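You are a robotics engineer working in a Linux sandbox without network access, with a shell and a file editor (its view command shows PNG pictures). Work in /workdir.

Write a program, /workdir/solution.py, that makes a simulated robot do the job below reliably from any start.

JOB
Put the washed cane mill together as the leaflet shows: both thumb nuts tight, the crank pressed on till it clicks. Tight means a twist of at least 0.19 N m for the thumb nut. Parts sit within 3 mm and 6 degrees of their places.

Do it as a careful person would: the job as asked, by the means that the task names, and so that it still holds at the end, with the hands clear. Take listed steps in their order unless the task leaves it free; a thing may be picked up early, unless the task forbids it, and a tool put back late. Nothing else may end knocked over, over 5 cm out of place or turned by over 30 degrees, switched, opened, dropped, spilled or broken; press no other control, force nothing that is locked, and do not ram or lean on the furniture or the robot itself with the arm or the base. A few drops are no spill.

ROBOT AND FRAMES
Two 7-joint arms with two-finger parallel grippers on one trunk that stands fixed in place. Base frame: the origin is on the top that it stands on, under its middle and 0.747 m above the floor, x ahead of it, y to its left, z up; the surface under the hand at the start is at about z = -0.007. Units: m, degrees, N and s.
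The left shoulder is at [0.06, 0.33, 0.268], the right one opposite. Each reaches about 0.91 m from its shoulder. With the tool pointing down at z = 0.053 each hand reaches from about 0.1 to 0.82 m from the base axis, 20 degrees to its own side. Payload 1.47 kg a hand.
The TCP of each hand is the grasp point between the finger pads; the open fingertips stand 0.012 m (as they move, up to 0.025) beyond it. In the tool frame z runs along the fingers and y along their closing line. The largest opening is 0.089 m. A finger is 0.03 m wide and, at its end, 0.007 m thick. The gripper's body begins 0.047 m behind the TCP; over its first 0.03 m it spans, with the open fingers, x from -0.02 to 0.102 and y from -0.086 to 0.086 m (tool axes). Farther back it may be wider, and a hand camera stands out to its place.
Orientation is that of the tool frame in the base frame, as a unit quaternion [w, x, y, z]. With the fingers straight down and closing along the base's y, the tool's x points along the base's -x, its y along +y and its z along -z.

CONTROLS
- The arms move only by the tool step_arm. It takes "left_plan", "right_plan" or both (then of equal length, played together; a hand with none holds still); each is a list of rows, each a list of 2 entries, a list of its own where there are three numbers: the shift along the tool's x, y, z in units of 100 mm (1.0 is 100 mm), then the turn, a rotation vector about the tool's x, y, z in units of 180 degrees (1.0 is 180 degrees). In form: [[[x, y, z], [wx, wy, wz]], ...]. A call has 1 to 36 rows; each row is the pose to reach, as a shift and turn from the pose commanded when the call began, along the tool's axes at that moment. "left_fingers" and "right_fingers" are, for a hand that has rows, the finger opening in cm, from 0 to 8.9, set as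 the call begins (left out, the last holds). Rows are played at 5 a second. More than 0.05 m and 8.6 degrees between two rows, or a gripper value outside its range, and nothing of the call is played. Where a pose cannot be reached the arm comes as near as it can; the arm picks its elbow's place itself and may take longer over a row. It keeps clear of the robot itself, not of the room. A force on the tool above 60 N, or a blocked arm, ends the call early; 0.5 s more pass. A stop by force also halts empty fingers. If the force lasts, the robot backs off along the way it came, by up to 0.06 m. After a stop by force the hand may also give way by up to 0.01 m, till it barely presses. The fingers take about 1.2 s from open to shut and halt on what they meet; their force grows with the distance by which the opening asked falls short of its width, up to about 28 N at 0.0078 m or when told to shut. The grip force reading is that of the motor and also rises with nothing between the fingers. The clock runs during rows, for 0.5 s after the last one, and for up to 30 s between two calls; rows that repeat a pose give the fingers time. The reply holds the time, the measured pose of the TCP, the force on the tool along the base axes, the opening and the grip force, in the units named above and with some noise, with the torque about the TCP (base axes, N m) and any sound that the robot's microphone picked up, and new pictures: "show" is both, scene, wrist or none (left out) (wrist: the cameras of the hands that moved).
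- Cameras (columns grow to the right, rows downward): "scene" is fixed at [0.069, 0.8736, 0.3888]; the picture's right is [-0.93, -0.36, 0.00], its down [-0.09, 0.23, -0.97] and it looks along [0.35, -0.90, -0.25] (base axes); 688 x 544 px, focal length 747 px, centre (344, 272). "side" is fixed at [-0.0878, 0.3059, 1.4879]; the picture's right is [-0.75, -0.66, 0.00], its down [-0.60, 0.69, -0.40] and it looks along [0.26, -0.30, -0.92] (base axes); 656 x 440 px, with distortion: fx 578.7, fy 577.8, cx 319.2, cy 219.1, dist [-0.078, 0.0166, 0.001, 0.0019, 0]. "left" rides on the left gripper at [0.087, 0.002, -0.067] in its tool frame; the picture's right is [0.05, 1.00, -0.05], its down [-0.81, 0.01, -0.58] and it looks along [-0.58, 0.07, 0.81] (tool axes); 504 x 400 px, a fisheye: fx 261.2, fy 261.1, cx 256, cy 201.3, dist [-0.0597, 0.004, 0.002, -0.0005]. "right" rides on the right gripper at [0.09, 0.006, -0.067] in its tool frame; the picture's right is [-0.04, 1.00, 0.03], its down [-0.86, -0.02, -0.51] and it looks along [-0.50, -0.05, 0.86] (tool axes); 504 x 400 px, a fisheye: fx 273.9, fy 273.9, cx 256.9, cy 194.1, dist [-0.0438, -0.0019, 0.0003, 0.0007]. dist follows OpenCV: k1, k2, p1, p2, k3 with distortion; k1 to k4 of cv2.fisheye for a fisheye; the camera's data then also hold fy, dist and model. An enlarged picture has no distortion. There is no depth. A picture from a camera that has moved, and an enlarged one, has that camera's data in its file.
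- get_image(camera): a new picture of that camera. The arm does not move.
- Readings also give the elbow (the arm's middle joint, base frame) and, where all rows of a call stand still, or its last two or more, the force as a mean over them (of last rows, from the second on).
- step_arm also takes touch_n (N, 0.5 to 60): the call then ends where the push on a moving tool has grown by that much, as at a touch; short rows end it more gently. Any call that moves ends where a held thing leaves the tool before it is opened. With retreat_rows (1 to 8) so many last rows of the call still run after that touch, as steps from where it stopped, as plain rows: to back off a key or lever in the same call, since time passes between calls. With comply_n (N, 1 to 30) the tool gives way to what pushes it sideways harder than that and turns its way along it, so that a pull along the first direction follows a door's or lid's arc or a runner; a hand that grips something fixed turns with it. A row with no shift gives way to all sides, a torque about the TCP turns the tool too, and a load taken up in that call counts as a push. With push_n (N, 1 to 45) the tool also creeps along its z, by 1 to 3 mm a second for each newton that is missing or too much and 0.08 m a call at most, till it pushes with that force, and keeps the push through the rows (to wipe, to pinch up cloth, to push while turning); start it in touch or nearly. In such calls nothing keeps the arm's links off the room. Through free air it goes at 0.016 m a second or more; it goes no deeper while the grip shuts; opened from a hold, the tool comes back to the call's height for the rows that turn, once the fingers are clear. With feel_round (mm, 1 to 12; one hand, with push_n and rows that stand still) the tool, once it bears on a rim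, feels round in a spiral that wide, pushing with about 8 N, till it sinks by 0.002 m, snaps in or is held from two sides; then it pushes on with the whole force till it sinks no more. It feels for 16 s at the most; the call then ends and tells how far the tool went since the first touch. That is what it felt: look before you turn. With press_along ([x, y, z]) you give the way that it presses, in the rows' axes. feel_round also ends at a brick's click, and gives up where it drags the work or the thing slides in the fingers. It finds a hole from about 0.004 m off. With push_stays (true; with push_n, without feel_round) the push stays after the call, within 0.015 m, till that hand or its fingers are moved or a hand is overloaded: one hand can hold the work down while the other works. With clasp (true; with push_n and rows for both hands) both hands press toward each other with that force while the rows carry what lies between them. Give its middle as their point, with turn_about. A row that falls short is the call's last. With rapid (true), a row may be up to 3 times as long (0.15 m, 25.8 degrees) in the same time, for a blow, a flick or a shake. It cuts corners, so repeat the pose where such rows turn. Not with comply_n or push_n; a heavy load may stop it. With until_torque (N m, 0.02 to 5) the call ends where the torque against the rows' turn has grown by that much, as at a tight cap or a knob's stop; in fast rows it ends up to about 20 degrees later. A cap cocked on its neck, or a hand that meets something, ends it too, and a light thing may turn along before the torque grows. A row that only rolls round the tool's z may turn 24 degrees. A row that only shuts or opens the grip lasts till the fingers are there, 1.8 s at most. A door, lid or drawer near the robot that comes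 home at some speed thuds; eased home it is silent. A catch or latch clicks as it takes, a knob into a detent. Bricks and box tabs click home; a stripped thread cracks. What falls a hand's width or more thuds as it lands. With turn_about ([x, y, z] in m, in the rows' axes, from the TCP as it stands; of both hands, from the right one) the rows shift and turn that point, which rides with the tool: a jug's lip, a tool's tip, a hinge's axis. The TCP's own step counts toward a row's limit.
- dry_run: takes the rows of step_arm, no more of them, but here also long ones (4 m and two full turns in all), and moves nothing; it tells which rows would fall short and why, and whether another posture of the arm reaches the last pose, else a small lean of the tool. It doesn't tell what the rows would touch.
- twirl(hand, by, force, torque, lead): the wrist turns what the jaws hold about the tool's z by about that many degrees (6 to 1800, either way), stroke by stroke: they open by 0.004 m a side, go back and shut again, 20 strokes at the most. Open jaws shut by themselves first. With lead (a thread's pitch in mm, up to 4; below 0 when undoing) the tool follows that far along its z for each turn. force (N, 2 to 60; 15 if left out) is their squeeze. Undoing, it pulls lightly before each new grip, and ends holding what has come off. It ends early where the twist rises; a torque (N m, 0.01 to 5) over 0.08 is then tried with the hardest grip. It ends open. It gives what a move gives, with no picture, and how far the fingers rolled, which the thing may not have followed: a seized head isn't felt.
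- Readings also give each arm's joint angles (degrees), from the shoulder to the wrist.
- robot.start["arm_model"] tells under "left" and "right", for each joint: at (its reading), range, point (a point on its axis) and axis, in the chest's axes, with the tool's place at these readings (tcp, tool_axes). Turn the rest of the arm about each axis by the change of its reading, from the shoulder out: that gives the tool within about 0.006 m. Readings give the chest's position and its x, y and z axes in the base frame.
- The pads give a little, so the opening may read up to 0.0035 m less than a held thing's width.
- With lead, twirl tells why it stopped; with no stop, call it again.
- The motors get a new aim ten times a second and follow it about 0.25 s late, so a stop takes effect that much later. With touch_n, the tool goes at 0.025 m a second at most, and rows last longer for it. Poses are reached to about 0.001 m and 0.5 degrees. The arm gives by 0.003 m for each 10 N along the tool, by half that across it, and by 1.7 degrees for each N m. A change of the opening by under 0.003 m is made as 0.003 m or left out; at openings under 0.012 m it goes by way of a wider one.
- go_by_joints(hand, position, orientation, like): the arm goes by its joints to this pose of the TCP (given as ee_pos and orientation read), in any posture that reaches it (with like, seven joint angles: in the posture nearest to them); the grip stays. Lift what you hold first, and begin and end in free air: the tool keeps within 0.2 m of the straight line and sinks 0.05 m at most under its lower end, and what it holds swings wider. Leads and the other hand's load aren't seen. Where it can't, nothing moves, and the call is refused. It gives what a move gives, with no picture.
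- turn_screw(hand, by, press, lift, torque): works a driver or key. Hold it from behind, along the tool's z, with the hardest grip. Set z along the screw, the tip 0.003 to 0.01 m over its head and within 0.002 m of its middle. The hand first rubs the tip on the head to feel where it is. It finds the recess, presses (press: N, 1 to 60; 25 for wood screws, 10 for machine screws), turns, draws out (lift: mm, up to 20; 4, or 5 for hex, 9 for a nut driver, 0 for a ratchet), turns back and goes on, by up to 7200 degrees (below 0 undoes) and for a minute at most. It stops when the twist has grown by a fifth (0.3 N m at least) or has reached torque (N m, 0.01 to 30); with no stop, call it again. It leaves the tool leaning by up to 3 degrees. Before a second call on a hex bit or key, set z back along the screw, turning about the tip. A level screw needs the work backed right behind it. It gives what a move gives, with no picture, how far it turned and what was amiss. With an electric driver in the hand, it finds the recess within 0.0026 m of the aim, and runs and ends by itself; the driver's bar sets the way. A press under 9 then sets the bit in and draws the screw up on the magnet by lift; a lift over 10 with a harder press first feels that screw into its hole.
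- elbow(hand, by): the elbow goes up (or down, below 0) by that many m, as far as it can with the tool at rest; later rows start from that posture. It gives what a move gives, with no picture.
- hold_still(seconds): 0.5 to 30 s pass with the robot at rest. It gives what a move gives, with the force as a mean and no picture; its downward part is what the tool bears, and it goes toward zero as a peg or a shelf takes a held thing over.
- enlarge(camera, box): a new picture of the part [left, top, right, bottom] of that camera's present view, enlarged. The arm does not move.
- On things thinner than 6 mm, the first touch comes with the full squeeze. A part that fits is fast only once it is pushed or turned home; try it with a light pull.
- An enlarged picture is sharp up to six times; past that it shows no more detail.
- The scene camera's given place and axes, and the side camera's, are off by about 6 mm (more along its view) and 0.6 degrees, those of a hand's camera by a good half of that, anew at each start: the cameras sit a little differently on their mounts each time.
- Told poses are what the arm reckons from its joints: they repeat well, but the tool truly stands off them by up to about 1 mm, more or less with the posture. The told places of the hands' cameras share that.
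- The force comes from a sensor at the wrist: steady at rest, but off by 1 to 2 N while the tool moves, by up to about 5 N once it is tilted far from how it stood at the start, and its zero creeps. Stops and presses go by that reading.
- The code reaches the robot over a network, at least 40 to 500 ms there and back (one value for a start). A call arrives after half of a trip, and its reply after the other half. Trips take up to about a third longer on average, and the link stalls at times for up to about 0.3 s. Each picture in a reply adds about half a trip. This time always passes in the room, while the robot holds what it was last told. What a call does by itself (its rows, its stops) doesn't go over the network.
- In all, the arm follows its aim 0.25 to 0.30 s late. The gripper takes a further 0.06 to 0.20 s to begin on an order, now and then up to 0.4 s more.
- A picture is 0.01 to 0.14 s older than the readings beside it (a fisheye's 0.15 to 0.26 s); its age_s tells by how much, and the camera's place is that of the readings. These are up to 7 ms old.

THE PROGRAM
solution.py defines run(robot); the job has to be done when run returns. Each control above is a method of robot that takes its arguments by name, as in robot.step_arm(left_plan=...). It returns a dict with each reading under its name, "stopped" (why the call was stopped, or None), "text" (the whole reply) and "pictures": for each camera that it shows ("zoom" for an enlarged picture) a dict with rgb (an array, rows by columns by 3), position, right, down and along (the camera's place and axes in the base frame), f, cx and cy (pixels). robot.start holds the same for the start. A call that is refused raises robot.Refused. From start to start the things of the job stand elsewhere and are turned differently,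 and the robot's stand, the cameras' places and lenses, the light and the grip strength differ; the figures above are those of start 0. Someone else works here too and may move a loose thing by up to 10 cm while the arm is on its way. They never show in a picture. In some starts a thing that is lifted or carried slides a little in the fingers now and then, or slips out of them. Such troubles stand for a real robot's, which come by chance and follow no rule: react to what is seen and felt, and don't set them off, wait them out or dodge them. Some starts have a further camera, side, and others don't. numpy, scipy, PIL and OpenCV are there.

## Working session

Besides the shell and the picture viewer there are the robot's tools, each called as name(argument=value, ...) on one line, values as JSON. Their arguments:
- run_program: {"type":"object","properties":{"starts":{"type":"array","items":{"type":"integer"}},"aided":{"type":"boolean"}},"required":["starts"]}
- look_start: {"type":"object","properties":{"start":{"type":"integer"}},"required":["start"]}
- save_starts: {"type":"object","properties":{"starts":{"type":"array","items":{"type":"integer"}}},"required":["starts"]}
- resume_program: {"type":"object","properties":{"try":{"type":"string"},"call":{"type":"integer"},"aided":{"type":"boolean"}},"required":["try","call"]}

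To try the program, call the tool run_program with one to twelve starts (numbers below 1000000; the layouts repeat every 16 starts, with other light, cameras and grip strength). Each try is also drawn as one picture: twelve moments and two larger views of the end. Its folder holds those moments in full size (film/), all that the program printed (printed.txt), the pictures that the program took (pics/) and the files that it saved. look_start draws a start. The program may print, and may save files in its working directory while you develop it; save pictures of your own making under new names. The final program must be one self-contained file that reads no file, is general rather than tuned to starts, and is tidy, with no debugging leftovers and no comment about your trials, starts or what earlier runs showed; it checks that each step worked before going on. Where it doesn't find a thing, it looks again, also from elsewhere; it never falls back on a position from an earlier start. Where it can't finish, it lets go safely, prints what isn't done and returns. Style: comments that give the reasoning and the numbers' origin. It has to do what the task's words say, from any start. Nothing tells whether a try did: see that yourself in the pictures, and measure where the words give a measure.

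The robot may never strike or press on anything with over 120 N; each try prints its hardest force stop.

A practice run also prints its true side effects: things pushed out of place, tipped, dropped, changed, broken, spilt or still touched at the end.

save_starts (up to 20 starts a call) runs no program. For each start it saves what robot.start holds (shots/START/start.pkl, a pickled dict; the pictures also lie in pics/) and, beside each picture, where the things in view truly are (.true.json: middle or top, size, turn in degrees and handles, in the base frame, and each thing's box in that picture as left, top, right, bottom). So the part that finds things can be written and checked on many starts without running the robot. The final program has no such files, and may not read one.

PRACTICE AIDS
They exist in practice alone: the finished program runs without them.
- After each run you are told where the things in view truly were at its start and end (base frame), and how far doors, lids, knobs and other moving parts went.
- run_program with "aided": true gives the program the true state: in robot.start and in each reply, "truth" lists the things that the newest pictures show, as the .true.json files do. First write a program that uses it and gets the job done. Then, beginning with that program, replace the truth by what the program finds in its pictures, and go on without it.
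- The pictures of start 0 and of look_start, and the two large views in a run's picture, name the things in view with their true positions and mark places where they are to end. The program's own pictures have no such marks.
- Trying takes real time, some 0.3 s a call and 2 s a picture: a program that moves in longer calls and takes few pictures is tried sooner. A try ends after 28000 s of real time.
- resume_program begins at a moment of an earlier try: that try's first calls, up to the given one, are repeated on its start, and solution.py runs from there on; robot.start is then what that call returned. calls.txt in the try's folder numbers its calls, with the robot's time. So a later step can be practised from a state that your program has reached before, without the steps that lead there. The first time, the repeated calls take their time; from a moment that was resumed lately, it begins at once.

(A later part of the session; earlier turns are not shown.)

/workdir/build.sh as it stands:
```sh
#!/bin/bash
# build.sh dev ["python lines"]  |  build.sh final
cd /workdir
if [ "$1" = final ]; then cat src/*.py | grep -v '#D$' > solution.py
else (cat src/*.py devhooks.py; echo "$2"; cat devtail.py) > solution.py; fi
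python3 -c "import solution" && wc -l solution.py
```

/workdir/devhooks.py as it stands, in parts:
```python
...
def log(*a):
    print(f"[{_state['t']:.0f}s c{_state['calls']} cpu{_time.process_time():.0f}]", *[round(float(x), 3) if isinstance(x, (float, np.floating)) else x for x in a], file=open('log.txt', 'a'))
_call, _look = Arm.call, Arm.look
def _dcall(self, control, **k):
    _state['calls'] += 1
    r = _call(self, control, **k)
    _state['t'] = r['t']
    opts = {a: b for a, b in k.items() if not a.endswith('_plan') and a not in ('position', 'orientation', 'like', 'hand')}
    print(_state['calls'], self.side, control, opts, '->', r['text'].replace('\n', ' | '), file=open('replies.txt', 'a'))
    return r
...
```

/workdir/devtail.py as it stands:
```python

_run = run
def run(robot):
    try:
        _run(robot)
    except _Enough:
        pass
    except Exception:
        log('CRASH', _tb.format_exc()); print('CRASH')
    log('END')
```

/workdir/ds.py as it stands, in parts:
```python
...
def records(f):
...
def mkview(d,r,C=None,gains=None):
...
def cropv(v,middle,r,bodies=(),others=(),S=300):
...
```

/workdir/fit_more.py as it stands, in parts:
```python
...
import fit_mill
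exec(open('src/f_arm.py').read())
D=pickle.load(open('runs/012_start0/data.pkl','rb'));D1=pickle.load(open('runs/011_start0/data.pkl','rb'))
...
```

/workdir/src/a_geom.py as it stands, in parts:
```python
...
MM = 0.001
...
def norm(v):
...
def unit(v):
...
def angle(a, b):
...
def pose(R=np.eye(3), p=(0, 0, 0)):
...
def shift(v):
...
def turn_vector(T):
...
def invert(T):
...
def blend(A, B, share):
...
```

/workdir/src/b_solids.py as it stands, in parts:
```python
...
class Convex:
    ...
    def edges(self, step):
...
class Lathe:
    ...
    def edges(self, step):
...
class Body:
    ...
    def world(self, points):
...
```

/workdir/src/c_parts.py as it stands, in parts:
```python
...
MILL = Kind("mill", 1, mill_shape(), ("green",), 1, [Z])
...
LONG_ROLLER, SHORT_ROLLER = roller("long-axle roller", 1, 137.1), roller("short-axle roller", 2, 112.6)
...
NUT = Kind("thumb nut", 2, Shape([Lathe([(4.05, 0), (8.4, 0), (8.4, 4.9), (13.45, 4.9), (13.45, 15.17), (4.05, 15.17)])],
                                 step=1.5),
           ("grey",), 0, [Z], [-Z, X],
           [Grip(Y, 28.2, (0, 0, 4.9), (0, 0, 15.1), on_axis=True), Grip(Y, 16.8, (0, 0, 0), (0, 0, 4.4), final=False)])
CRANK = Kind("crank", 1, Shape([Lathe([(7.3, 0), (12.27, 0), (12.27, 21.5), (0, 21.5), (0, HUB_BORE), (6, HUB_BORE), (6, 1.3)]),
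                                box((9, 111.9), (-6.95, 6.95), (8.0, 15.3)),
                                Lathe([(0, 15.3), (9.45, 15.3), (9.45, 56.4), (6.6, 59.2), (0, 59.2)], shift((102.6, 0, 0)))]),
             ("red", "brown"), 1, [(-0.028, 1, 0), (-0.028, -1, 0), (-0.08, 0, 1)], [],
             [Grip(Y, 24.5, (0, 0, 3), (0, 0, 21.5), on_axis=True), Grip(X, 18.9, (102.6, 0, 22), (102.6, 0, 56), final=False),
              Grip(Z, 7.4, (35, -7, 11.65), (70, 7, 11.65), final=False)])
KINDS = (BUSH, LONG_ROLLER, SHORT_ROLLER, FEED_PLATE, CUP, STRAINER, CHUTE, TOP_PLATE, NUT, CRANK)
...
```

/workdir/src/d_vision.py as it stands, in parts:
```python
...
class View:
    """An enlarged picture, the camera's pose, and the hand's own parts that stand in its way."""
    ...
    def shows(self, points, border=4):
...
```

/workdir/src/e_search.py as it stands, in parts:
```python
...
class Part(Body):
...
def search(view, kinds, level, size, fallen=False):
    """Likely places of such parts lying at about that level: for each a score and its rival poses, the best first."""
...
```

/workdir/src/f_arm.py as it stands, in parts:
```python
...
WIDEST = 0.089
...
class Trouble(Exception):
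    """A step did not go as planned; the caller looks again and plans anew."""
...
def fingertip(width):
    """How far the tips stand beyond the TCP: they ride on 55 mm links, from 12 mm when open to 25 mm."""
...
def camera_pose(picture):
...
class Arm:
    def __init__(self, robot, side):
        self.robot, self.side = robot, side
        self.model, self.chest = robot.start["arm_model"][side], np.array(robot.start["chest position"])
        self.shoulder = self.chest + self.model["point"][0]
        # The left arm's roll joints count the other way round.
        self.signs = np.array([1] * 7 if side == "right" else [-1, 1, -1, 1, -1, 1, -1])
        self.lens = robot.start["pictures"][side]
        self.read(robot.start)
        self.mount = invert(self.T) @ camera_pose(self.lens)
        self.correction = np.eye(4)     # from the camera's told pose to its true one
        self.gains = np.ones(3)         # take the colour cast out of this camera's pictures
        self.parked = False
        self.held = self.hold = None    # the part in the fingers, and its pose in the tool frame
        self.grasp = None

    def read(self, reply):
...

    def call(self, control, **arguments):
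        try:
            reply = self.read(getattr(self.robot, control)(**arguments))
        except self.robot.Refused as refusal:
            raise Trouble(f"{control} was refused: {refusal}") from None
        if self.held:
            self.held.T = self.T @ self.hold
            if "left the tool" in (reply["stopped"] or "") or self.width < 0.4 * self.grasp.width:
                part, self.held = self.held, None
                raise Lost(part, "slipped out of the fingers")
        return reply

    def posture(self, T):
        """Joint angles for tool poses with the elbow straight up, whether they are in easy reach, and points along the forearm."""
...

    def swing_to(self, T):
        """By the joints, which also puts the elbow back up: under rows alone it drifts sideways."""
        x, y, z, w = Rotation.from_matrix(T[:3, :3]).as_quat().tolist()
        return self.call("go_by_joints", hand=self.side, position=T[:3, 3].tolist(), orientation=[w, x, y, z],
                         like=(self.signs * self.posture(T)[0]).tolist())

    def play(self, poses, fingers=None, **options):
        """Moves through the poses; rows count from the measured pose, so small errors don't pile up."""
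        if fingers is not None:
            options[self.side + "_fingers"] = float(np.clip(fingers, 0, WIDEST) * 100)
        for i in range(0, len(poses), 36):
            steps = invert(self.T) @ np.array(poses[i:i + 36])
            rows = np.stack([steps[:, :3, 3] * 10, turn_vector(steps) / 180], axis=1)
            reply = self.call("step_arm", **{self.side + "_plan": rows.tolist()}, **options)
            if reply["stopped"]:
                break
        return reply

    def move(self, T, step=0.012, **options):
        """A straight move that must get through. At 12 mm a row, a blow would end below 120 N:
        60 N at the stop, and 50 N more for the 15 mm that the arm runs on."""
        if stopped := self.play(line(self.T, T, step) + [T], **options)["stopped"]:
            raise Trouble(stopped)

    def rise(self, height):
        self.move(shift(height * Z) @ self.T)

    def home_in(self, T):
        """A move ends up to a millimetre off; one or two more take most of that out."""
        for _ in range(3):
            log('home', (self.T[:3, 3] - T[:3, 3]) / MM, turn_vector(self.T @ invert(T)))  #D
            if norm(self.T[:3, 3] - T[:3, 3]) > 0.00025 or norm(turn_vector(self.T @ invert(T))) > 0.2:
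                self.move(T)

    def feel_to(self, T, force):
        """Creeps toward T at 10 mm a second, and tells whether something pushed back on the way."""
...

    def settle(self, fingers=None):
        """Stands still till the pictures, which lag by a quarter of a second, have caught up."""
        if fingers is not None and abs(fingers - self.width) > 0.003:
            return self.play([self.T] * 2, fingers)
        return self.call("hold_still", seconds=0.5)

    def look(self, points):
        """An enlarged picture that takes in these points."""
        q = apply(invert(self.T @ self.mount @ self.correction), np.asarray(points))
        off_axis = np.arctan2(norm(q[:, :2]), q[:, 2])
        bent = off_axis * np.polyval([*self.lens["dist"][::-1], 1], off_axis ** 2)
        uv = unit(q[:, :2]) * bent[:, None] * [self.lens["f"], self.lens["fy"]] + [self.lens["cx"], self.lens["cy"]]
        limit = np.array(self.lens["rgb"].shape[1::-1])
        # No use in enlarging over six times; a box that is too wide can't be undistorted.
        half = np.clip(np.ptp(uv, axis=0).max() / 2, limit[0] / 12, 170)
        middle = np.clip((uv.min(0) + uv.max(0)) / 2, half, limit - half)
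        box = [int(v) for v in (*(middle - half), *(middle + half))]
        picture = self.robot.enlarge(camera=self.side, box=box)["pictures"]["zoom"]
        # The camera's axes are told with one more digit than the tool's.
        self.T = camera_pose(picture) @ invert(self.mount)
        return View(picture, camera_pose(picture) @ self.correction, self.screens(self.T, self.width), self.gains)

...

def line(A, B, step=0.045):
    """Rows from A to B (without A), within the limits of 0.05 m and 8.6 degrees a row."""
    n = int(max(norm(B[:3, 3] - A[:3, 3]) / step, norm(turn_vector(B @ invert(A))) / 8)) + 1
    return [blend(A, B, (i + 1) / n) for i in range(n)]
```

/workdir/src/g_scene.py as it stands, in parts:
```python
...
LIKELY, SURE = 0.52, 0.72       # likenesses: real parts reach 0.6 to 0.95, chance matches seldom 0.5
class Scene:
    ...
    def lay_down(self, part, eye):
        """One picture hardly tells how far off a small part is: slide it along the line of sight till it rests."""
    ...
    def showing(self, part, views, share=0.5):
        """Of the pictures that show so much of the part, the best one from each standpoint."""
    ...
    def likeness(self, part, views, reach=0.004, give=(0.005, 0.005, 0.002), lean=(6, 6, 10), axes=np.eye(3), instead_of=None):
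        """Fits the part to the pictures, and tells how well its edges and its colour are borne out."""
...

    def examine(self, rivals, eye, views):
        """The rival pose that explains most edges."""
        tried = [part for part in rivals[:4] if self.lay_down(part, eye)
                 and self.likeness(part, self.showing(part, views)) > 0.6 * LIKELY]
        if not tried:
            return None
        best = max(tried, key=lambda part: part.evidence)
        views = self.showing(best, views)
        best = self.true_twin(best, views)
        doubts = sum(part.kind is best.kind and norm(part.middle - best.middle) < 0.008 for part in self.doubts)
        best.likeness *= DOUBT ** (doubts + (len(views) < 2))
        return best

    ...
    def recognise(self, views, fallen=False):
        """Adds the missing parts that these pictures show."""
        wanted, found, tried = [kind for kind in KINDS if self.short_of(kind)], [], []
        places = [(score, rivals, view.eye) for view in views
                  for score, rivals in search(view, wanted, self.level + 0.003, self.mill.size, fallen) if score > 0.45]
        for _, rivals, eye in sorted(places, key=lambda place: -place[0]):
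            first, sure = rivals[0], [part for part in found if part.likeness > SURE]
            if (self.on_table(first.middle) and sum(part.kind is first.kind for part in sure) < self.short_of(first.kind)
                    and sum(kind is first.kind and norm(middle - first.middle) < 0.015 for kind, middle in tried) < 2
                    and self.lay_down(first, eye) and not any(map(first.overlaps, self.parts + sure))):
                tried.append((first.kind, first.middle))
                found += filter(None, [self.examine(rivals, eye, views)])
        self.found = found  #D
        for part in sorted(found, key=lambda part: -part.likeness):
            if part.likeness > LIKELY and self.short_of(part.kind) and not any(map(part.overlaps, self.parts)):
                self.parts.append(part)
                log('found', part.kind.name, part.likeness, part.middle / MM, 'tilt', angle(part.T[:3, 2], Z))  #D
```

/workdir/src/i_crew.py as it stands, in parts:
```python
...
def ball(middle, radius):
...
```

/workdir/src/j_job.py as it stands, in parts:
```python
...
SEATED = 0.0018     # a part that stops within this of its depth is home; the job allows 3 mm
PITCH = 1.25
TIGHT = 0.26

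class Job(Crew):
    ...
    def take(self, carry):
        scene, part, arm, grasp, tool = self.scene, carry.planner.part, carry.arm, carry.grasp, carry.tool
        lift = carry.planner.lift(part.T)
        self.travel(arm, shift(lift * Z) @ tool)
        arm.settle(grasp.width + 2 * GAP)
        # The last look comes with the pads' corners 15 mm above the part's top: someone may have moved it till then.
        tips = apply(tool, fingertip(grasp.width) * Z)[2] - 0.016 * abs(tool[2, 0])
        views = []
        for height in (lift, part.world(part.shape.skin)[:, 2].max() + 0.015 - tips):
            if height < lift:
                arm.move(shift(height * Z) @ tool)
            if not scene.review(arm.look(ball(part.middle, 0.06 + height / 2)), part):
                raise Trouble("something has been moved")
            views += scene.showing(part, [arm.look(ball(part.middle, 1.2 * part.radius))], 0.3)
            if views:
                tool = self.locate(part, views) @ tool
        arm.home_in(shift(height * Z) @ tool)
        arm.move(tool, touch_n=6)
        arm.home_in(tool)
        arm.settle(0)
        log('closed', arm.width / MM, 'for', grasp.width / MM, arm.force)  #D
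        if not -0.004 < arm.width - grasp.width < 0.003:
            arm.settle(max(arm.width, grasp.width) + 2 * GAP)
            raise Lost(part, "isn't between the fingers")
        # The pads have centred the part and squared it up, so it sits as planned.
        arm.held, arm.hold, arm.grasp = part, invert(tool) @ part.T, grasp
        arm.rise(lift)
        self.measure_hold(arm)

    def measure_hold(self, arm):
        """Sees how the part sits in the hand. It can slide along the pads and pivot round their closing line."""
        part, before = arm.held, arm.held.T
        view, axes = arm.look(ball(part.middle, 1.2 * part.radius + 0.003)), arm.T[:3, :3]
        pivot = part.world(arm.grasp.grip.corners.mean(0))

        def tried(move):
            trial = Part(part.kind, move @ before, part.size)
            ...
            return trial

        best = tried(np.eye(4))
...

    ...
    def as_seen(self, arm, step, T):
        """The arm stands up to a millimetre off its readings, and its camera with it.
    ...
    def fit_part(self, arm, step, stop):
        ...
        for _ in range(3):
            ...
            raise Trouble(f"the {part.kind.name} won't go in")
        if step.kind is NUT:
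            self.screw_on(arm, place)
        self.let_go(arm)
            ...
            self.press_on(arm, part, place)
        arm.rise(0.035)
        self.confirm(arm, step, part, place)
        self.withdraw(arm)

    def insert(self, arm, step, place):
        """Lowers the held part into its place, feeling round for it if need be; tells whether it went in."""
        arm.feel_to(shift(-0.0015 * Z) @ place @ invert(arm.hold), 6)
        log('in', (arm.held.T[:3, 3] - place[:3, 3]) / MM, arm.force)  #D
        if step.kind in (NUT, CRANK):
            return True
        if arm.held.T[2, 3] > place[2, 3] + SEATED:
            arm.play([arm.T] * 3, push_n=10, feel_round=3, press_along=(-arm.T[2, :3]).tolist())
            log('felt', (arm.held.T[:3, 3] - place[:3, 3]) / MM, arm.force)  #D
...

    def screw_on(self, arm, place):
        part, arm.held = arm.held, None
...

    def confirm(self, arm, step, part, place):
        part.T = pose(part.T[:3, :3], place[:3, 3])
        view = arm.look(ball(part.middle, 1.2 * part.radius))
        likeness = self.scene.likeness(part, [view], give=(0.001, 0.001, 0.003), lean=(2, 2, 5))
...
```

View /workdir/v/a.png

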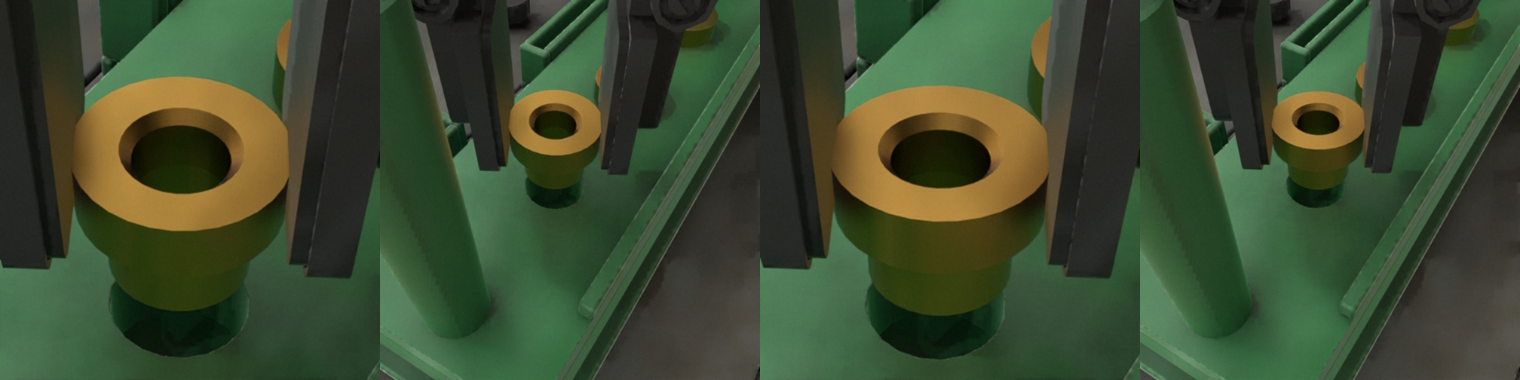

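```bash
cd /workdir && python3 - <<'E'
s=open('src/f_arm.py').read()
a=s.index("    def swing_to(");b=s.index("    def settle(")
s=s[:a]+'''    def swing_to(self, T):
        """By the joints, which also puts the elbow back up: under rows alone it drifts sideways."""
        x, y, z, w = Rotation.from_matrix(T[:3, :3]).as_quat().tolist()
        return self.call("go_by_joints", T, hand=self.side, position=T[:3, 3].tolist(), orientation=[w, x, y, z],
                         like=(self.signs * self.posture(T)[0]).tolist())

    def play(self, poses, fingers=None, **options):
        if fingers is not None:
            options[self.side + "_fingers"] = float(np.clip(fingers, 0, WIDEST) * 100)
        for i in range(0, len(poses), 36):
            steps = invert(self.aim) @ np.array(poses[i:i + 36])
            rows = np.stack([steps[:, :3, 3] * 10, turn_vector(steps) / 180], axis=1)
            aim = None if "push_n" in options else self.aim @ steps[-1]
            reply = self.call("step_arm", aim, **{self.side + "_plan": rows.tolist()}, **options)
            if reply["stopped"]:
                break
        return reply

    def move(self, T, **options):
        """A straight move that must get through. At 12 mm a row, a blow would end below 120 N:
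        60 N at the stop, and 50 N more for the 15 mm that the arm runs on."""
        if stopped := self.play(line(self.aim, T, 0.012) + [T], **options)["stopped"]:
            raise Trouble(stopped)
        log('home', (self.T[:3, 3] - T[:3, 3]) / MM, turn_vector(self.T @ invert(T)))  #D
        if norm(self.T[:3, 3] - T[:3, 3]) > 0.005:
            raise Trouble("the arm fell short of its aim")

    def rise(self, height):
        self.move(shift(height * Z) @ self.aim)

    def feel_to(self, T, force):
        """Creeps toward T at 7.5 mm a second, and tells whether something pushed back on the way."""
        return bool(self.play(line(self.aim, T, 0.0015), touch_n=force)["stopped"])

'''+s[b:]
s=s.replace("return self.play([self.T] * 2, fingers)","return self.play([self.aim] * 2, fingers)").replace('self.call("hold_still", seconds','self.call("hold_still", self.aim, seconds')
s=s.replace('''    def call(self, control, **arguments):
''','''    def call(self, control, aim=None, **arguments):
        """Rows count from the commanded pose, which isn't told: it is kept track of as `aim`.
        The arm ends some 0.4 mm off it, mostly by chance, so only a third of that is put down to sag."""
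''')
s=s.replace('''        if self.held:
            self.held.T = self.T @ self.hold
''','''        self.aim = self.T if aim is None or reply["stopped"] else blend(aim, self.T, 1 / 3)
        if self.held:
            self.held.T = self.T @ self.hold
''')
s=s.replace('''        self.mount = invert(self.T) @ camera_pose(self.lens)
''','''        self.aim, self.mount = self.T, invert(self.T) @ camera_pose(self.lens)
''')
s=s.replace('''        # The camera's axes are told with one more digit than the tool's.
        self.T = camera_pose(picture) @ invert(self.mount)
        return View(picture, camera_pose(picture) @ self.correction,''','''        # The camera's pose is told with more digits than the tool's; the mount's place improves with each reading.
        told = camera_pose(picture)
        T = told @ invert(self.mount)
        self.mount = shift(0.1 * (T[:3, 3] - self.T[:3, 3]) @ T[:3, :3]) @ self.mount
        self.T = told @ invert(self.mount)
        return View(picture, told @ self.correction,''')
s=s.replace("def line(A, B, step=0.045):","def line(A, B, step):").replace("within the limits of 0.05 m and 8.6 degrees a row","at most a step and 8 degrees apart")
open('src/f_arm.py','w').write(s)
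s=open('src/j_job.py').read()
s=s.replace('''        arm.home_in(shift(height * Z) @ tool)
        arm.move(tool, touch_n=6)
        arm.home_in(tool)
''','''        arm.move(shift((height - 0.008) * Z) @ tool)
        arm.move(tool, touch_n=6)
''').replace("arm.home_in(","arm.move(").replace("[arm.T] * 3","[arm.aim] * 3")
s=s.replace('''        part, before = arm.held, arm.held.T
        view, axes = arm.look(ball(part.middle, 1.2 * part.radius + 0.003)), arm.T[:3, :3]
        pivot =''','''        part = arm.held
        view = arm.look(ball(part.middle, 1.2 * part.radius + 0.003))
        before, axes, pivot = arm.T @ arm.hold, arm.T[:3, :3],''')
open('src/j_job.py','w').write(s)
s=open('devhooks.py').read()
s=s.replace("def _dcall(self, control, **k):","def _dcall(self, control, aim=None, **k):").replace("_call(self, control, **k)","_call(self, control, aim, **k)")
s=s.replace("*[round(float(x), 3) if isinstance(x, (float, np.floating)) else x for x in a]","*[round(float(x), 2) if isinstance(x, (float, np.floating)) else np.array(x) if isinstance(x, list) else x for x in a]")
open('devhooks.py','w').write(s)
E
cat >> ds.py <<'E'
def loadck(d,call=None,parts=True):
    cks=sorted(int(os.path.basename(f)[2:-4]) for f in glob.glob(d+'/ck*.pkl'))
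    c=cks[0] if call is None else max(k for k in cks if k<=call)
    ck=pickle.load(open(f'{d}/ck{c}.pkl','rb'));sc=Scene();sc.mill=Part(MILL,ck['M'],ck['size']);K={k.name:k for k in KINDS}
    if parts:
        for k,T,fitted,like in ck['parts']:
            p=Part(K[k],T,ck['size']);p.fitted,p.likeness=fitted,like;sc.parts.append(p)
    sc.ck=ck;return sc
def views(d,a,b): return [mkview(d,r) for r in records(d+'/views.pkl') if a<=r['call']<=b]
E
cat > t_x.py <<'E'
from ds import *
d='runs/017_start1';sc=loadck(d);V=views(d,56,129)
P=np.array([.219,.014,.075]);ims=[]
for v in V:
    if v.shows(P,30):
        for score,rivals in search(v,[LONG_ROLLER],sc.level+.003,sc.mill.size):
            f=rivals[0]
            if norm(f.middle-P)<.06:
                m=f.middle;ok=sc.lay_down(f,v.eye);m2=f.middle;b=sc.examine(rivals,v.eye,V)
                print(v.n,round(score,2),m/MM,ok,m2/MM,angle(f.T[:3,2],Z).round(),f.likeness,b and (b.kind.name,b.likeness,b.middle/MM),len(sc.showing(f,V)))
        ims.append(cropv(v,P,.08,S=200))
cv2.imwrite('v/a.png',np.hstack(ims)[...,::-1])
E
export OPENBLAS_NUM_THREADS=1; python3 t_x.py
```

```text
30 0.71 [216.66   8.7   68.09] True [215.28   6.95  65.09] 1.0 0.22686963856614856 None 3
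30 0.45 [225.79  16.22  28.4 ] False [224.54  14.6   25.23] 85.0 1.0 None 3
31 0.87 [215.12   8.55  68.09] True [213.73   6.8   65.09] 1.0 0.24823949353807645 None 3
31 0.42 [234.73   6.57  28.4 ] False [234.66   6.48  28.23] 85.0 1.0 None 3
32 0.86 [215.21   7.72  68.09] True [213.82   5.96  65.09] 1.0 0.2546484142889641 None 3
32 0.47 [234.04   8.23  28.4 ] False [233.98   8.13  28.23] 85.0 1.0 None 3
51 0.83 [214.34  14.05  68.09] True [212.95  14.34  65.09] 0.0 0.3803158692441304 ('long-axle roller', np.float64(0.3803158692441304), array([213.94,  15.05,  66.63])) 3
52 0.85 [213.7   15.51  68.09] True [212.31  15.82  65.09] 0.0 0.38457751182224154 ('long-axle roller', np.float64(0.38457751182224154), array([213.93,  15.07,  66.63])) 3
55 0.5 [229.56   3.42  28.4 ] True [230.17   3.29  29.73] 82.0 0.17693280651677087 None 3
```

View /workdir/v/a.png

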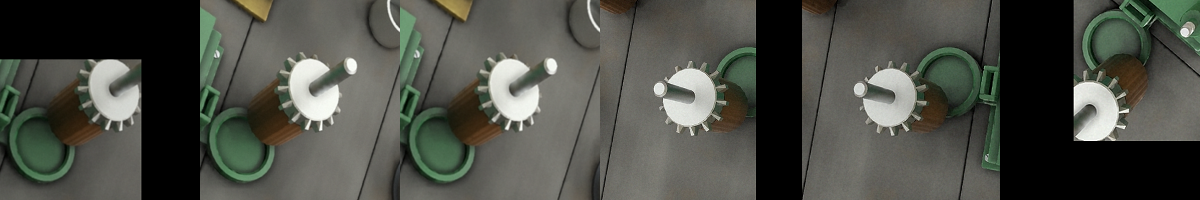

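```bash
cd /workdir && python3 - <<'E'
s=open('src/g_scene.py').read()
s=s.replace('''    def examine(self, rivals, eye, views):
        """The rival pose that explains most edges."""
        tried = [part for part in rivals[:4] if self.lay_down(part, eye)
                 and self.likeness(part, self.showing(part, views)) > 0.6 * LIKELY]
        if not tried:
''','''    def examine(self, score, rivals, eye, views):
        """The rival pose that explains most edges. What matches well in one picture only may stand on something."""
        rivals = [part for part in rivals[:4] if self.lay_down(part, eye)]
        raised = [Part(part.kind, shift(lift * unit(eye - part.middle)) @ part.T, part.size)
                  for part in rivals[:1] for lift in (0.006, 0.012, 0.019)]
        tried = []
        for parts in (rivals, raised):
            tried += [part for part in parts if self.likeness(part, self.showing(part, views)) > 0.6 * LIKELY]
            if score < 0.6 or any(part.likeness > SURE for part in tried):
                break
        if not tried:
''').replace("for _, rivals, eye in sorted(places","for score, rivals, eye in sorted(places").replace("self.examine(rivals, eye, views)","self.examine(score, rivals, eye, views)")
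open('src/g_scene.py','w').write(s)
E
cat > t_x.py <<'E'
from ds import *
d='runs/017_start1';sc=loadck(d,parts=False);V=views(d,56,129);t=time.process_time();sc.recognise(V);print(time.process_time()-t,len(sc.parts),[(p.kind.name[:7],round(float(p.likeness),2)) for p in sc.parts])
E
export OPENBLAS_NUM_THREADS=1; python3 t_x.py
cat > p_cap.py <<'E'
def _ins(self, arm, step, place):
    tool=place@invert(arm.hold)
    for ax in (0,1):
        for off in (-1.5,-1.0,-0.5,0,0.5,1.0,1.5):
            o=shift(tool[:3,ax]*off*MM)
            arm.move(o@shift(0.014*Z)@tool)
            st=arm.feel_to(o@shift(0.003*Z)@tool,5)
            a=((arm.held.T[:3,3]-place[:3,3])@tool[:3,:3]/MM,arm.force@tool[:3,:3],arm.torque@tool[:3,:3])
            if st:
                st2=arm.feel_to(o@shift(0.003*Z)@tool,14)
                log('CAP',ax,off,'STOP',*a,'then',st2,(arm.held.T[:3,3]-place[:3,3])@tool[:3,:3]/MM,arm.force@tool[:3,:3],arm.torque@tool[:3,:3])
            else: log('CAP',ax,off,'in',*a)
            arm.move(shift(0.02*Z)@tool)
            if st: self.measure_hold(arm);tool=place@invert(arm.hold)
    raise _Enough
Job.insert=_ins
E
./build.sh dev "$(cat p_cap.py)"
```

```text
16.710252207 17 [('top pla', 0.93), ('straine', 0.93), ('feed pl', 0.91), ('crank', 0.88), ('bush', 0.88), ('bush', 0.88), ('cup', 0.87), ('bush', 0.83), ('bush', 0.82), ('bush', 0.79), ('short-a', 0.76), ('thumb n', 0.74), ('chute', 0.73), ('thumb n', 0.73), ('short-a', 0.73), ('long-ax', 0.73), ('bush', 0.72)]
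1778 solution.py
```

run_program(starts=[1], aided=true)

```text
start 1: the program ran to its end; ended at 262 s after 212 calls; force stops 0; side effects: cm bush1 is still touched; picture: runs/019_start1/film.png
truly, at the start (base frame, m): short-axle roller middle [0.089, 0.13, 0.053], turned 12.0 degrees; long-axle roller middle [0.219, 0.014, 0.075], turned -109.0 degrees; short-axle roller middle [0.289, 0.553, 0.053], turned -75.0 degrees; flanged bush middle [0.191, 0.316, 0.006], turned 132.0 degrees; flanged bush middle [0.547, 0.375, 0.006], turned 175.0 degrees; flanged bush middle [0.42, 0.178, 0.006], turned -106.0 degrees; flanged bush middle [0.236, 0.309, 0.006], turned -1.0 degrees; flanged bush middle [0.547, 0.487, 0.006], turned -101.0 degrees; flanged bush middle [0.513, 0.005, 0.006], turned -169.0 degrees; mill top plate middle [0.236, -0.216, 0.017], turned -100.0 degrees; feed plate middle [0.368, -0.256, 0.037], turned -91.0 degrees; juice chute middle [0.319, -0.145, 0.011], turned -81.0 degrees; tasting cup middle [0.105, -0.15, 0.012], turned -45.0 degrees; juice strainer middle [0.434, -0.3, 0.01], turned 173.0 degrees; thumb nut middle [0.229, 0.18, 0.004], turned 131.0 degrees; thumb nut middle [0.3, -0.39, 0.004], turned 163.0 degrees
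truly, at the end (base frame, m): short-axle roller middle [0.089, 0.13, 0.053], turned 12.0 degrees; long-axle roller middle [0.219, 0.014, 0.075], turned -109.0 degrees; short-axle roller middle [0.289, 0.553, 0.053], turned -75.0 degrees; flanged bush middle [0.191, 0.316, 0.006], turned 132.0 degrees; flanged bush middle [0.34, 0.085, 0.063], turned 142.0 degrees; flanged bush middle [0.42, 0.178, 0.006], turned -106.0 degrees; flanged bush middle [0.236, 0.309, 0.006], turned -1.0 degrees; flanged bush middle [0.547, 0.487, 0.006], turned -101.0 degrees; flanged bush middle [0.513, 0.005, 0.006], turned -169.0 degrees; mill top plate middle [0.236, -0.216, 0.017], turned -100.0 degrees; feed plate middle [0.368, -0.256, 0.037], turned -91.0 degrees; juice chute middle [0.319, -0.145, 0.011], turned -81.0 degrees; tasting cup middle [0.105, -0.15, 0.012], turned -45.0 degrees; juice strainer middle [0.434, -0.3, 0.01], turned 173.0 degrees; thumb nut middle [0.229, 0.18, 0.004], turned 131.0 degrees; thumb nut middle [0.3, -0.39, 0.004], turned 163.0 degrees
```

```bash
cd /workdir && grep "CAP\|hold\|host\|CRASH\|Error" runs/019_start1/log.txt | cut -d']' -f2-
```

```text
 hold 0.9 130 [0.56 0.48 0.74] [ 0.06  0.28 -0.  ]
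 hold 0.86 129 [-0.4   0.01 -0.17] [-0.02 -0.06  0.  ]
 hold 0.88 127 [ 0.09 -0.   -0.1 ] [0.   0.05 0.  ]
 host 0.76 322 [1.09 0.46 0.49]
 CAP 0 -1.5 in [-1.31  0.26 -4.03] [ 0.09 -0.42  0.5 ] [-0.11  0.01  0.  ]
 CAP 0 -1.0 in [-1.06  0.1  -2.63] [-0.22 -0.69  0.7 ] [-0.11  0.04 -0.01]
 CAP 0 -0.5 in [-0.75  0.02 -3.23] [-0.14 -0.39  0.6 ] [-0.08  0.03  0.01]
 CAP 0 0 in [-0.24  0.17 -3.03] [-0.22 -0.33  0.5 ] [-0.06  0.03  0.  ]
 CAP 0 0.5 STOP [-0.11  0.4  -9.23] [-0.27 -0.42  0.5 ] [-0.09  0.    0.  ] then False [-0.4  -0.08 -2.83] [-4.42  1.47 -0.2 ] [-0.15 -0.12  0.  ]
 hold 0.87 129 [-0.28 -0.34  0.  ] [-0.04 -0.13  0.  ]
 CAP 0 1.0 STOP [  2.41  -0.58 -10.36] [-0.33 -0.5  -0.2 ] [-0.08  0.02 -0.  ] then True [  2.78   0.22 -10.66] [-0.25 -0.2  -0.3 ] [-0.07  0.02  0.01]
 hold 0.88 127 [-0.08 -0.09 -0.01] [-0.01  0.04  0.  ]
 CAP 0 1.5 STOP [  1.11   0.12 -10.47] [-0.33 -0.5  -0.3 ] [-0.07  0.02 -0.  ] then True [  2.52  -0.13 -10.57] [ 0.09 -0.42 -0.1 ] [-0.05  0.01 -0.  ]
 hold 0.86 127 [-0.12  0.55 -0.28] [ 0.02  0.35 -0.  ]
 CAP 1 -1.5 STOP [-0.25 -0.9  -9.9 ] [-0.08  0.05 -0.2 ] [-0.06 -0.01  0.  ] then False [-0.47 -0.08 -4.1 ] [ 1.61  4.45 -0.31] [-0.22  0.03  0.01]
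 hold 0.88 130 [-0.14 -0.04 -0.09] [ 0.01  0.03 -0.  ]
 CAP 1 -1.0 STOP [ -0.25  -0.82 -10.21] [-0.    0.36 -0.  ] [-0.09  0.01  0.  ] then True [ -0.25  -0.79 -10.31] [ 0.58  0.7  -0.4 ] [-0.13  0.02  0.01]
 hold 0.85 130 [-0.25 -0.13  0.21] [ 0.05 -0.29 -0.  ]
 CAP 1 -0.5 STOP [-0.48 -0.28 -9.13] [0.27 0.78 0.7 ] [-0.09 -0.03  0.  ] then False [-0.57 -0.2  -4.24] [-1.63  2.99 -0.3 ] [-0.16 -0.01  0.01]
 hold 0.88 129 [ 0.04 -0.25  0.  ] [ 0.01 -0.08 -0.  ]
 CAP 1 0 STOP [-0.46 -0.2  -9.41] [-0.36 -0.    0.6 ] [-0.09 -0.03  0.01] then False [-0.13  0.45 -3.01] [-2.86  1.29  0.1 ] [-0.1  -0.08  0.01]
 hold 0.88 127 [ 0.12  0.08 -0.16] [-0.   -0.07 -0.  ]
 CAP 1 0.5 STOP [-0.06  0.51 -9.73] [-0.5  -0.03  0.1 ] [-0.06 -0.01  0.01] then True [ 0.2   0.67 -9.73] [-0.44 -0.31 -0.3 ] [-0.05 -0.02 -0.  ]
 hold 0.88 127 [-0.03 -0.11 -0.16] [-0.02 -0.09  0.  ]
 CAP 1 1.0 STOP [-0.02  0.48 -9.45] [-0.47 -0.53 -0.1 ] [-0.04 -0.02  0.01] then True [ 0.14  0.58 -9.55] [-0.24 -0.56 -0.6 ] [-0.04 -0.03 -0.  ]
 hold 0.87 127 [-0.18 -0.17  0.13] [ 0.01 -0.04  0.  ]
 CAP 1 1.5 in [-0.47  0.84 -2.65] [-1.15 -2.84  0.09] [ 0.03 -0.02  0.  ]
```

```bash
cd /workdir
python3 - <<'E'
s=open('src/f_arm.py').read()
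s=s.replace('''        """Rows count from the commanded pose, which isn't told: it is kept track of as `aim`.
        The arm ends some 0.4 mm off it, mostly by chance, so only a third of that is put down to sag."""
''','''        """Rows count from the commanded pose, which isn't told: it is kept track of as `aim`."""
''').replace("else blend(aim, self.T, 1 / 3)","else aim")
s=s.replace('''            raise Trouble("the arm fell short of its aim")
''','''            raise Trouble("the arm fell short of its aim")
        # The arm ends some 0.4 mm off, mostly by chance, so only a share of that is put down to sag.
        self.aim = blend(T, self.T, 0.25)
''')
s=s.replace('''        return bool(self.play(line(self.aim, T, 0.0015), touch_n=force)["stopped"])
''','''        way = unit(T[:3, 3] - self.aim[:3, 3])
        stopped = self.play(line(self.aim, T, 0.0015), touch_n=force)["stopped"]
        if stopped:
            self.aim = shift(way * (way @ (self.T[:3, 3] - T[:3, 3]))) @ T
        return bool(stopped)
''')
open('src/f_arm.py','w').write(s)
s=open('src/j_job.py').read()
a=s.index("        for _ in range(3):\n            self.measure_hold");b=s.index("        if step.kind is NUT:\n")
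s=s[:a]+'''        place = self.insert(arm, step, T)
'''+s[b:]
a=s.index("    def insert(");b=s.index("    def screw_on(")
s=s[:a]+'''    def insert(self, arm, step, T):
        """Lowers the held part into its place, which it returns. Where it meets the rim, it tries again close by."""
        above = shift((step.entry * arm.held.size * MM + 0.003) * Z)
        for x, y in TRIES:
            self.measure_hold(arm)
            place = self.as_seen(arm, step, T)
            toward_camera = np.cross(arm.T[:3, 1], -Z)
            tool = shift((x * toward_camera + y * arm.T[:3, 1]) * MM) @ place @ invert(arm.hold)
            arm.move(above @ tool)
            stop = arm.feel_to(shift(-0.002 * Z) @ tool, 12)
            log('in', (x, y), stop, (arm.held.T[:3, 3] - place[:3, 3]) @ np.array([toward_camera, arm.T[:3, 1], Z]).T / MM, arm.force @ arm.T[:3, :3])  #D
            if arm.held.T[2, 3] < place[2, 3] + SEATED or step.kind in (NUT, CRANK):
                return place
            arm.move(above @ tool)
        raise Trouble(f"the {step.kind.name} won't go in")

'''+s[b:]
s=s.replace('''        pass

    def confirm''','''        arm.rise(0.035)
        log('before press', self.scene.likeness(part, [arm.look(ball(part.middle, 1.2 * part.radius))]), (part.T[:3, 3] - place[:3, 3]) / MM, turn_vector(invert(place) @ part.T))  #D
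        arm.settle(0)
        top = part.world((0, 0, 21.5))[2]
        arm.feel_to(pose(arm.aim[:3, :3], (*place[:2, 3], top + fingertip(0) - 0.004)), 4)
        for force in (15, 30, 45):
            arm.play([arm.aim] * 8, push_n=force)
            log('press', force, (arm.T[2, 3] - fingertip(0) - place[2, 3]) / MM - 21.5 * part.size)  #D
        arm.rise(0.02)
        arm.settle(WIDEST)

    def confirm''')
s=s.replace("PITCH = 1.25\n","""# A part finds its hole from 0.8 mm off. One camera errs mostly along its line of sight, so the tries (mm) spread that way.
TRIES = ((0, 0), (-1, 0), (1, 0), (-0.5, 0.7), (-0.5, -0.7), (0.5, 0.7), (0.5, -0.7), (-2, 0), (2, 0), (0, 0))
PITCH = 1.25
""")
open('src/j_job.py','w').write(s)
E
ls runs/019_start1/ck*; ./build.sh dev
```

```text
runs/019_start1/ck129.pkl
1776 solution.py
```

run_program(starts=[1,8], aided=true)

```text
start 1: the program ran to its end; ended at 957 s after 818 calls; force stops 0; side effects: none; picture: runs/020_start1/film.png
truly, at the start (base frame, m): short-axle roller middle [0.089, 0.13, 0.053], turned 12.0 degrees; long-axle roller middle [0.219, 0.014, 0.075], turned -109.0 degrees; short-axle roller middle [0.289, 0.553, 0.053], turned -75.0 degrees; flanged bush middle [0.191, 0.316, 0.006], turned 132.0 degrees; flanged bush middle [0.547, 0.375, 0.006], turned 175.0 degrees; flanged bush middle [0.42, 0.178, 0.006], turned -106.0 degrees; flanged bush middle [0.236, 0.309, 0.006], turned -1.0 degrees; flanged bush middle [0.547, 0.487, 0.006], turned -101.0 degrees; flanged bush middle [0.513, 0.005, 0.006], turned -169.0 degrees; mill top plate middle [0.236, -0.216, 0.017], turned -100.0 degrees; feed plate middle [0.368, -0.256, 0.037], turned -91.0 degrees; juice chute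 middle [0.319, -0.145, 0.011], turned -81.0 degrees; tasting cup middle [0.105, -0.15, 0.012], turned -45.0 degrees; juice strainer middle [0.434, -0.3, 0.01], turned 173.0 degrees; thumb nut middle [0.229, 0.18, 0.004], turned 131.0 degrees; thumb nut middle [0.3, -0.39, 0.004], turned 163.0 degrees
truly, at the end (base frame, m): short-axle roller middle [0.089, 0.13, 0.053], turned 12.0 degrees; long-axle roller middle [0.219, 0.014, 0.075], turned -109.0 degrees; short-axle roller middle [0.289, 0.553, 0.053], turned -75.0 degrees; flanged bush middle [0.191, 0.316, 0.006], turned 132.0 degrees; flanged bush middle [0.34, 0.086, 0.042], turned 141.0 degrees; flanged bush middle [0.42, 0.178, 0.006], turned -106.0 degrees; flanged bush middle [0.236, 0.309, 0.006], turned -1.0 degrees; flanged bush middle [0.46, -0.001, 0.006], turned -147.0 degrees; flanged bush middle [0.345, 0.139, 0.042], turned -145.0 degrees; mill top plate middle [0.236, -0.216, 0.017], turned -100.0 degrees; feed plate middle [0.368, -0.256, 0.037], turned -91.0 degrees; juice chute middle [0.319, -0.145, 0.011], turned -81.0 degrees; tasting cup middle [0.105, -0.15, 0.012], turned -45.0 degrees; juice strainer middle [0.434, -0.3, 0.01], turned 173.0 degrees; thumb nut middle [0.229, 0.18, 0.004], turned 131.0 degrees; thumb nut middle [0.3, -0.39, 0.004], turned 163.0 degrees
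Trouble: the bush won't go in
Trouble: the bush won't go in
Trouble: the bush won't go in
Trouble: the bush won't go in
Trouble: the bush won't go in
Trouble: the bush won't go in
Trouble: the bush won't go in
Trouble: the bush won't go in

start 8: the program ran to its end; ended at 1443 s after 696 calls; force stops 0; side effects: the hand isn't clear of cm crank; picture: runs/020_start8/film.png
truly, at the start (base frame, m): short-axle roller middle [0.483, 0.014, 0.055], turned 46.0 degrees; long-axle roller middle [0.16, -0.072, 0.068], turned -90.0 degrees; short-axle roller middle [0.493, 0.315, 0.055], turned 85.0 degrees; flanged bush middle [0.279, 0.421, 0.007], turned -149.0 degrees; flanged bush middle [0.26, 0.115, 0.013], turned -95.0 degrees; flanged bush middle [0.527, -0.108, 0.007], turned -129.0 degrees; flanged bush middle [0.094, 0.115, 0.007], turned -69.0 degrees; flanged bush middle [0.235, -0.005, 0.007], turned -173.0 degrees; flanged bush middle [0.27, 0.338, 0.013], turned -136.0 degrees; mill top plate middle [0.282, -0.389, 0.019], turned -102.0 degrees; feed plate middle [0.414, -0.408, 0.039], turned -75.0 degrees; juice chute middle [0.5, -0.213, 0.007], turned 130.0 degrees; tasting cup middle [0.169, -0.352, 0.013], turned 49.0 degrees; juice strainer middle [0.365, -0.442, 0.012], turned -7.0 degrees; thumb nut middle [0.462, -0.105, 0.005], turned -41.0 degrees; thumb nut middle [0.419, -0.563, 0.005], turned 93.0 degrees
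truly, at the end (base frame, m): short-axle roller middle [0.339, -0.007, 0.097], turned 56.0 degrees; long-axle roller middle [0.341, -0.063, 0.109], turned -117.0 degrees; short-axle roller middle [0.343, -0.119, 0.096], turned 82.0 degrees; flanged bush middle [0.339, -0.007, 0.142], turned 136.0 degrees; flanged bush middle [0.338, -0.007, 0.045], turned -95.0 degrees; flanged bush middle [0.341, -0.062, 0.044], turned -126.0 degrees; flanged bush middle [0.341, -0.063, 0.142], turned -85.0 degrees; flanged bush middle [0.343, -0.119, 0.044], turned -160.0 degrees; flanged bush middle [0.343, -0.119, 0.142], turned -179.0 degrees; mill top plate middle [0.341, -0.063, 0.138], turned 92.0 degrees; feed plate middle [0.294, -0.037, 0.069], turned -88.0 degrees; juice chute middle [0.274, -0.124, 0.042], turned -88.0 degrees; tasting cup middle [0.238, -0.125, 0.017], turned -164.0 degrees; juice strainer middle [0.238, -0.125, 0.032], turned 69.0 degrees; thumb nut middle [0.336, 0.046, 0.152], turned -2.0 degrees; thumb nut middle [0.344, -0.172, 0.152], turned 171.0 degrees
Trouble: something has been moved
Trouble: the short-axle roller isn't where it was seen
Trouble: something has been moved
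Trouble: stopped in row 4 (right hand): the force on the tool changed by as much as was asked; the commanded pose now lies on the row's line, as far along as the tool got
Trouble: go_by_joints was refused: it found no way there; nothing moved
Trouble: the arm fell short of its aim
CRASH
```

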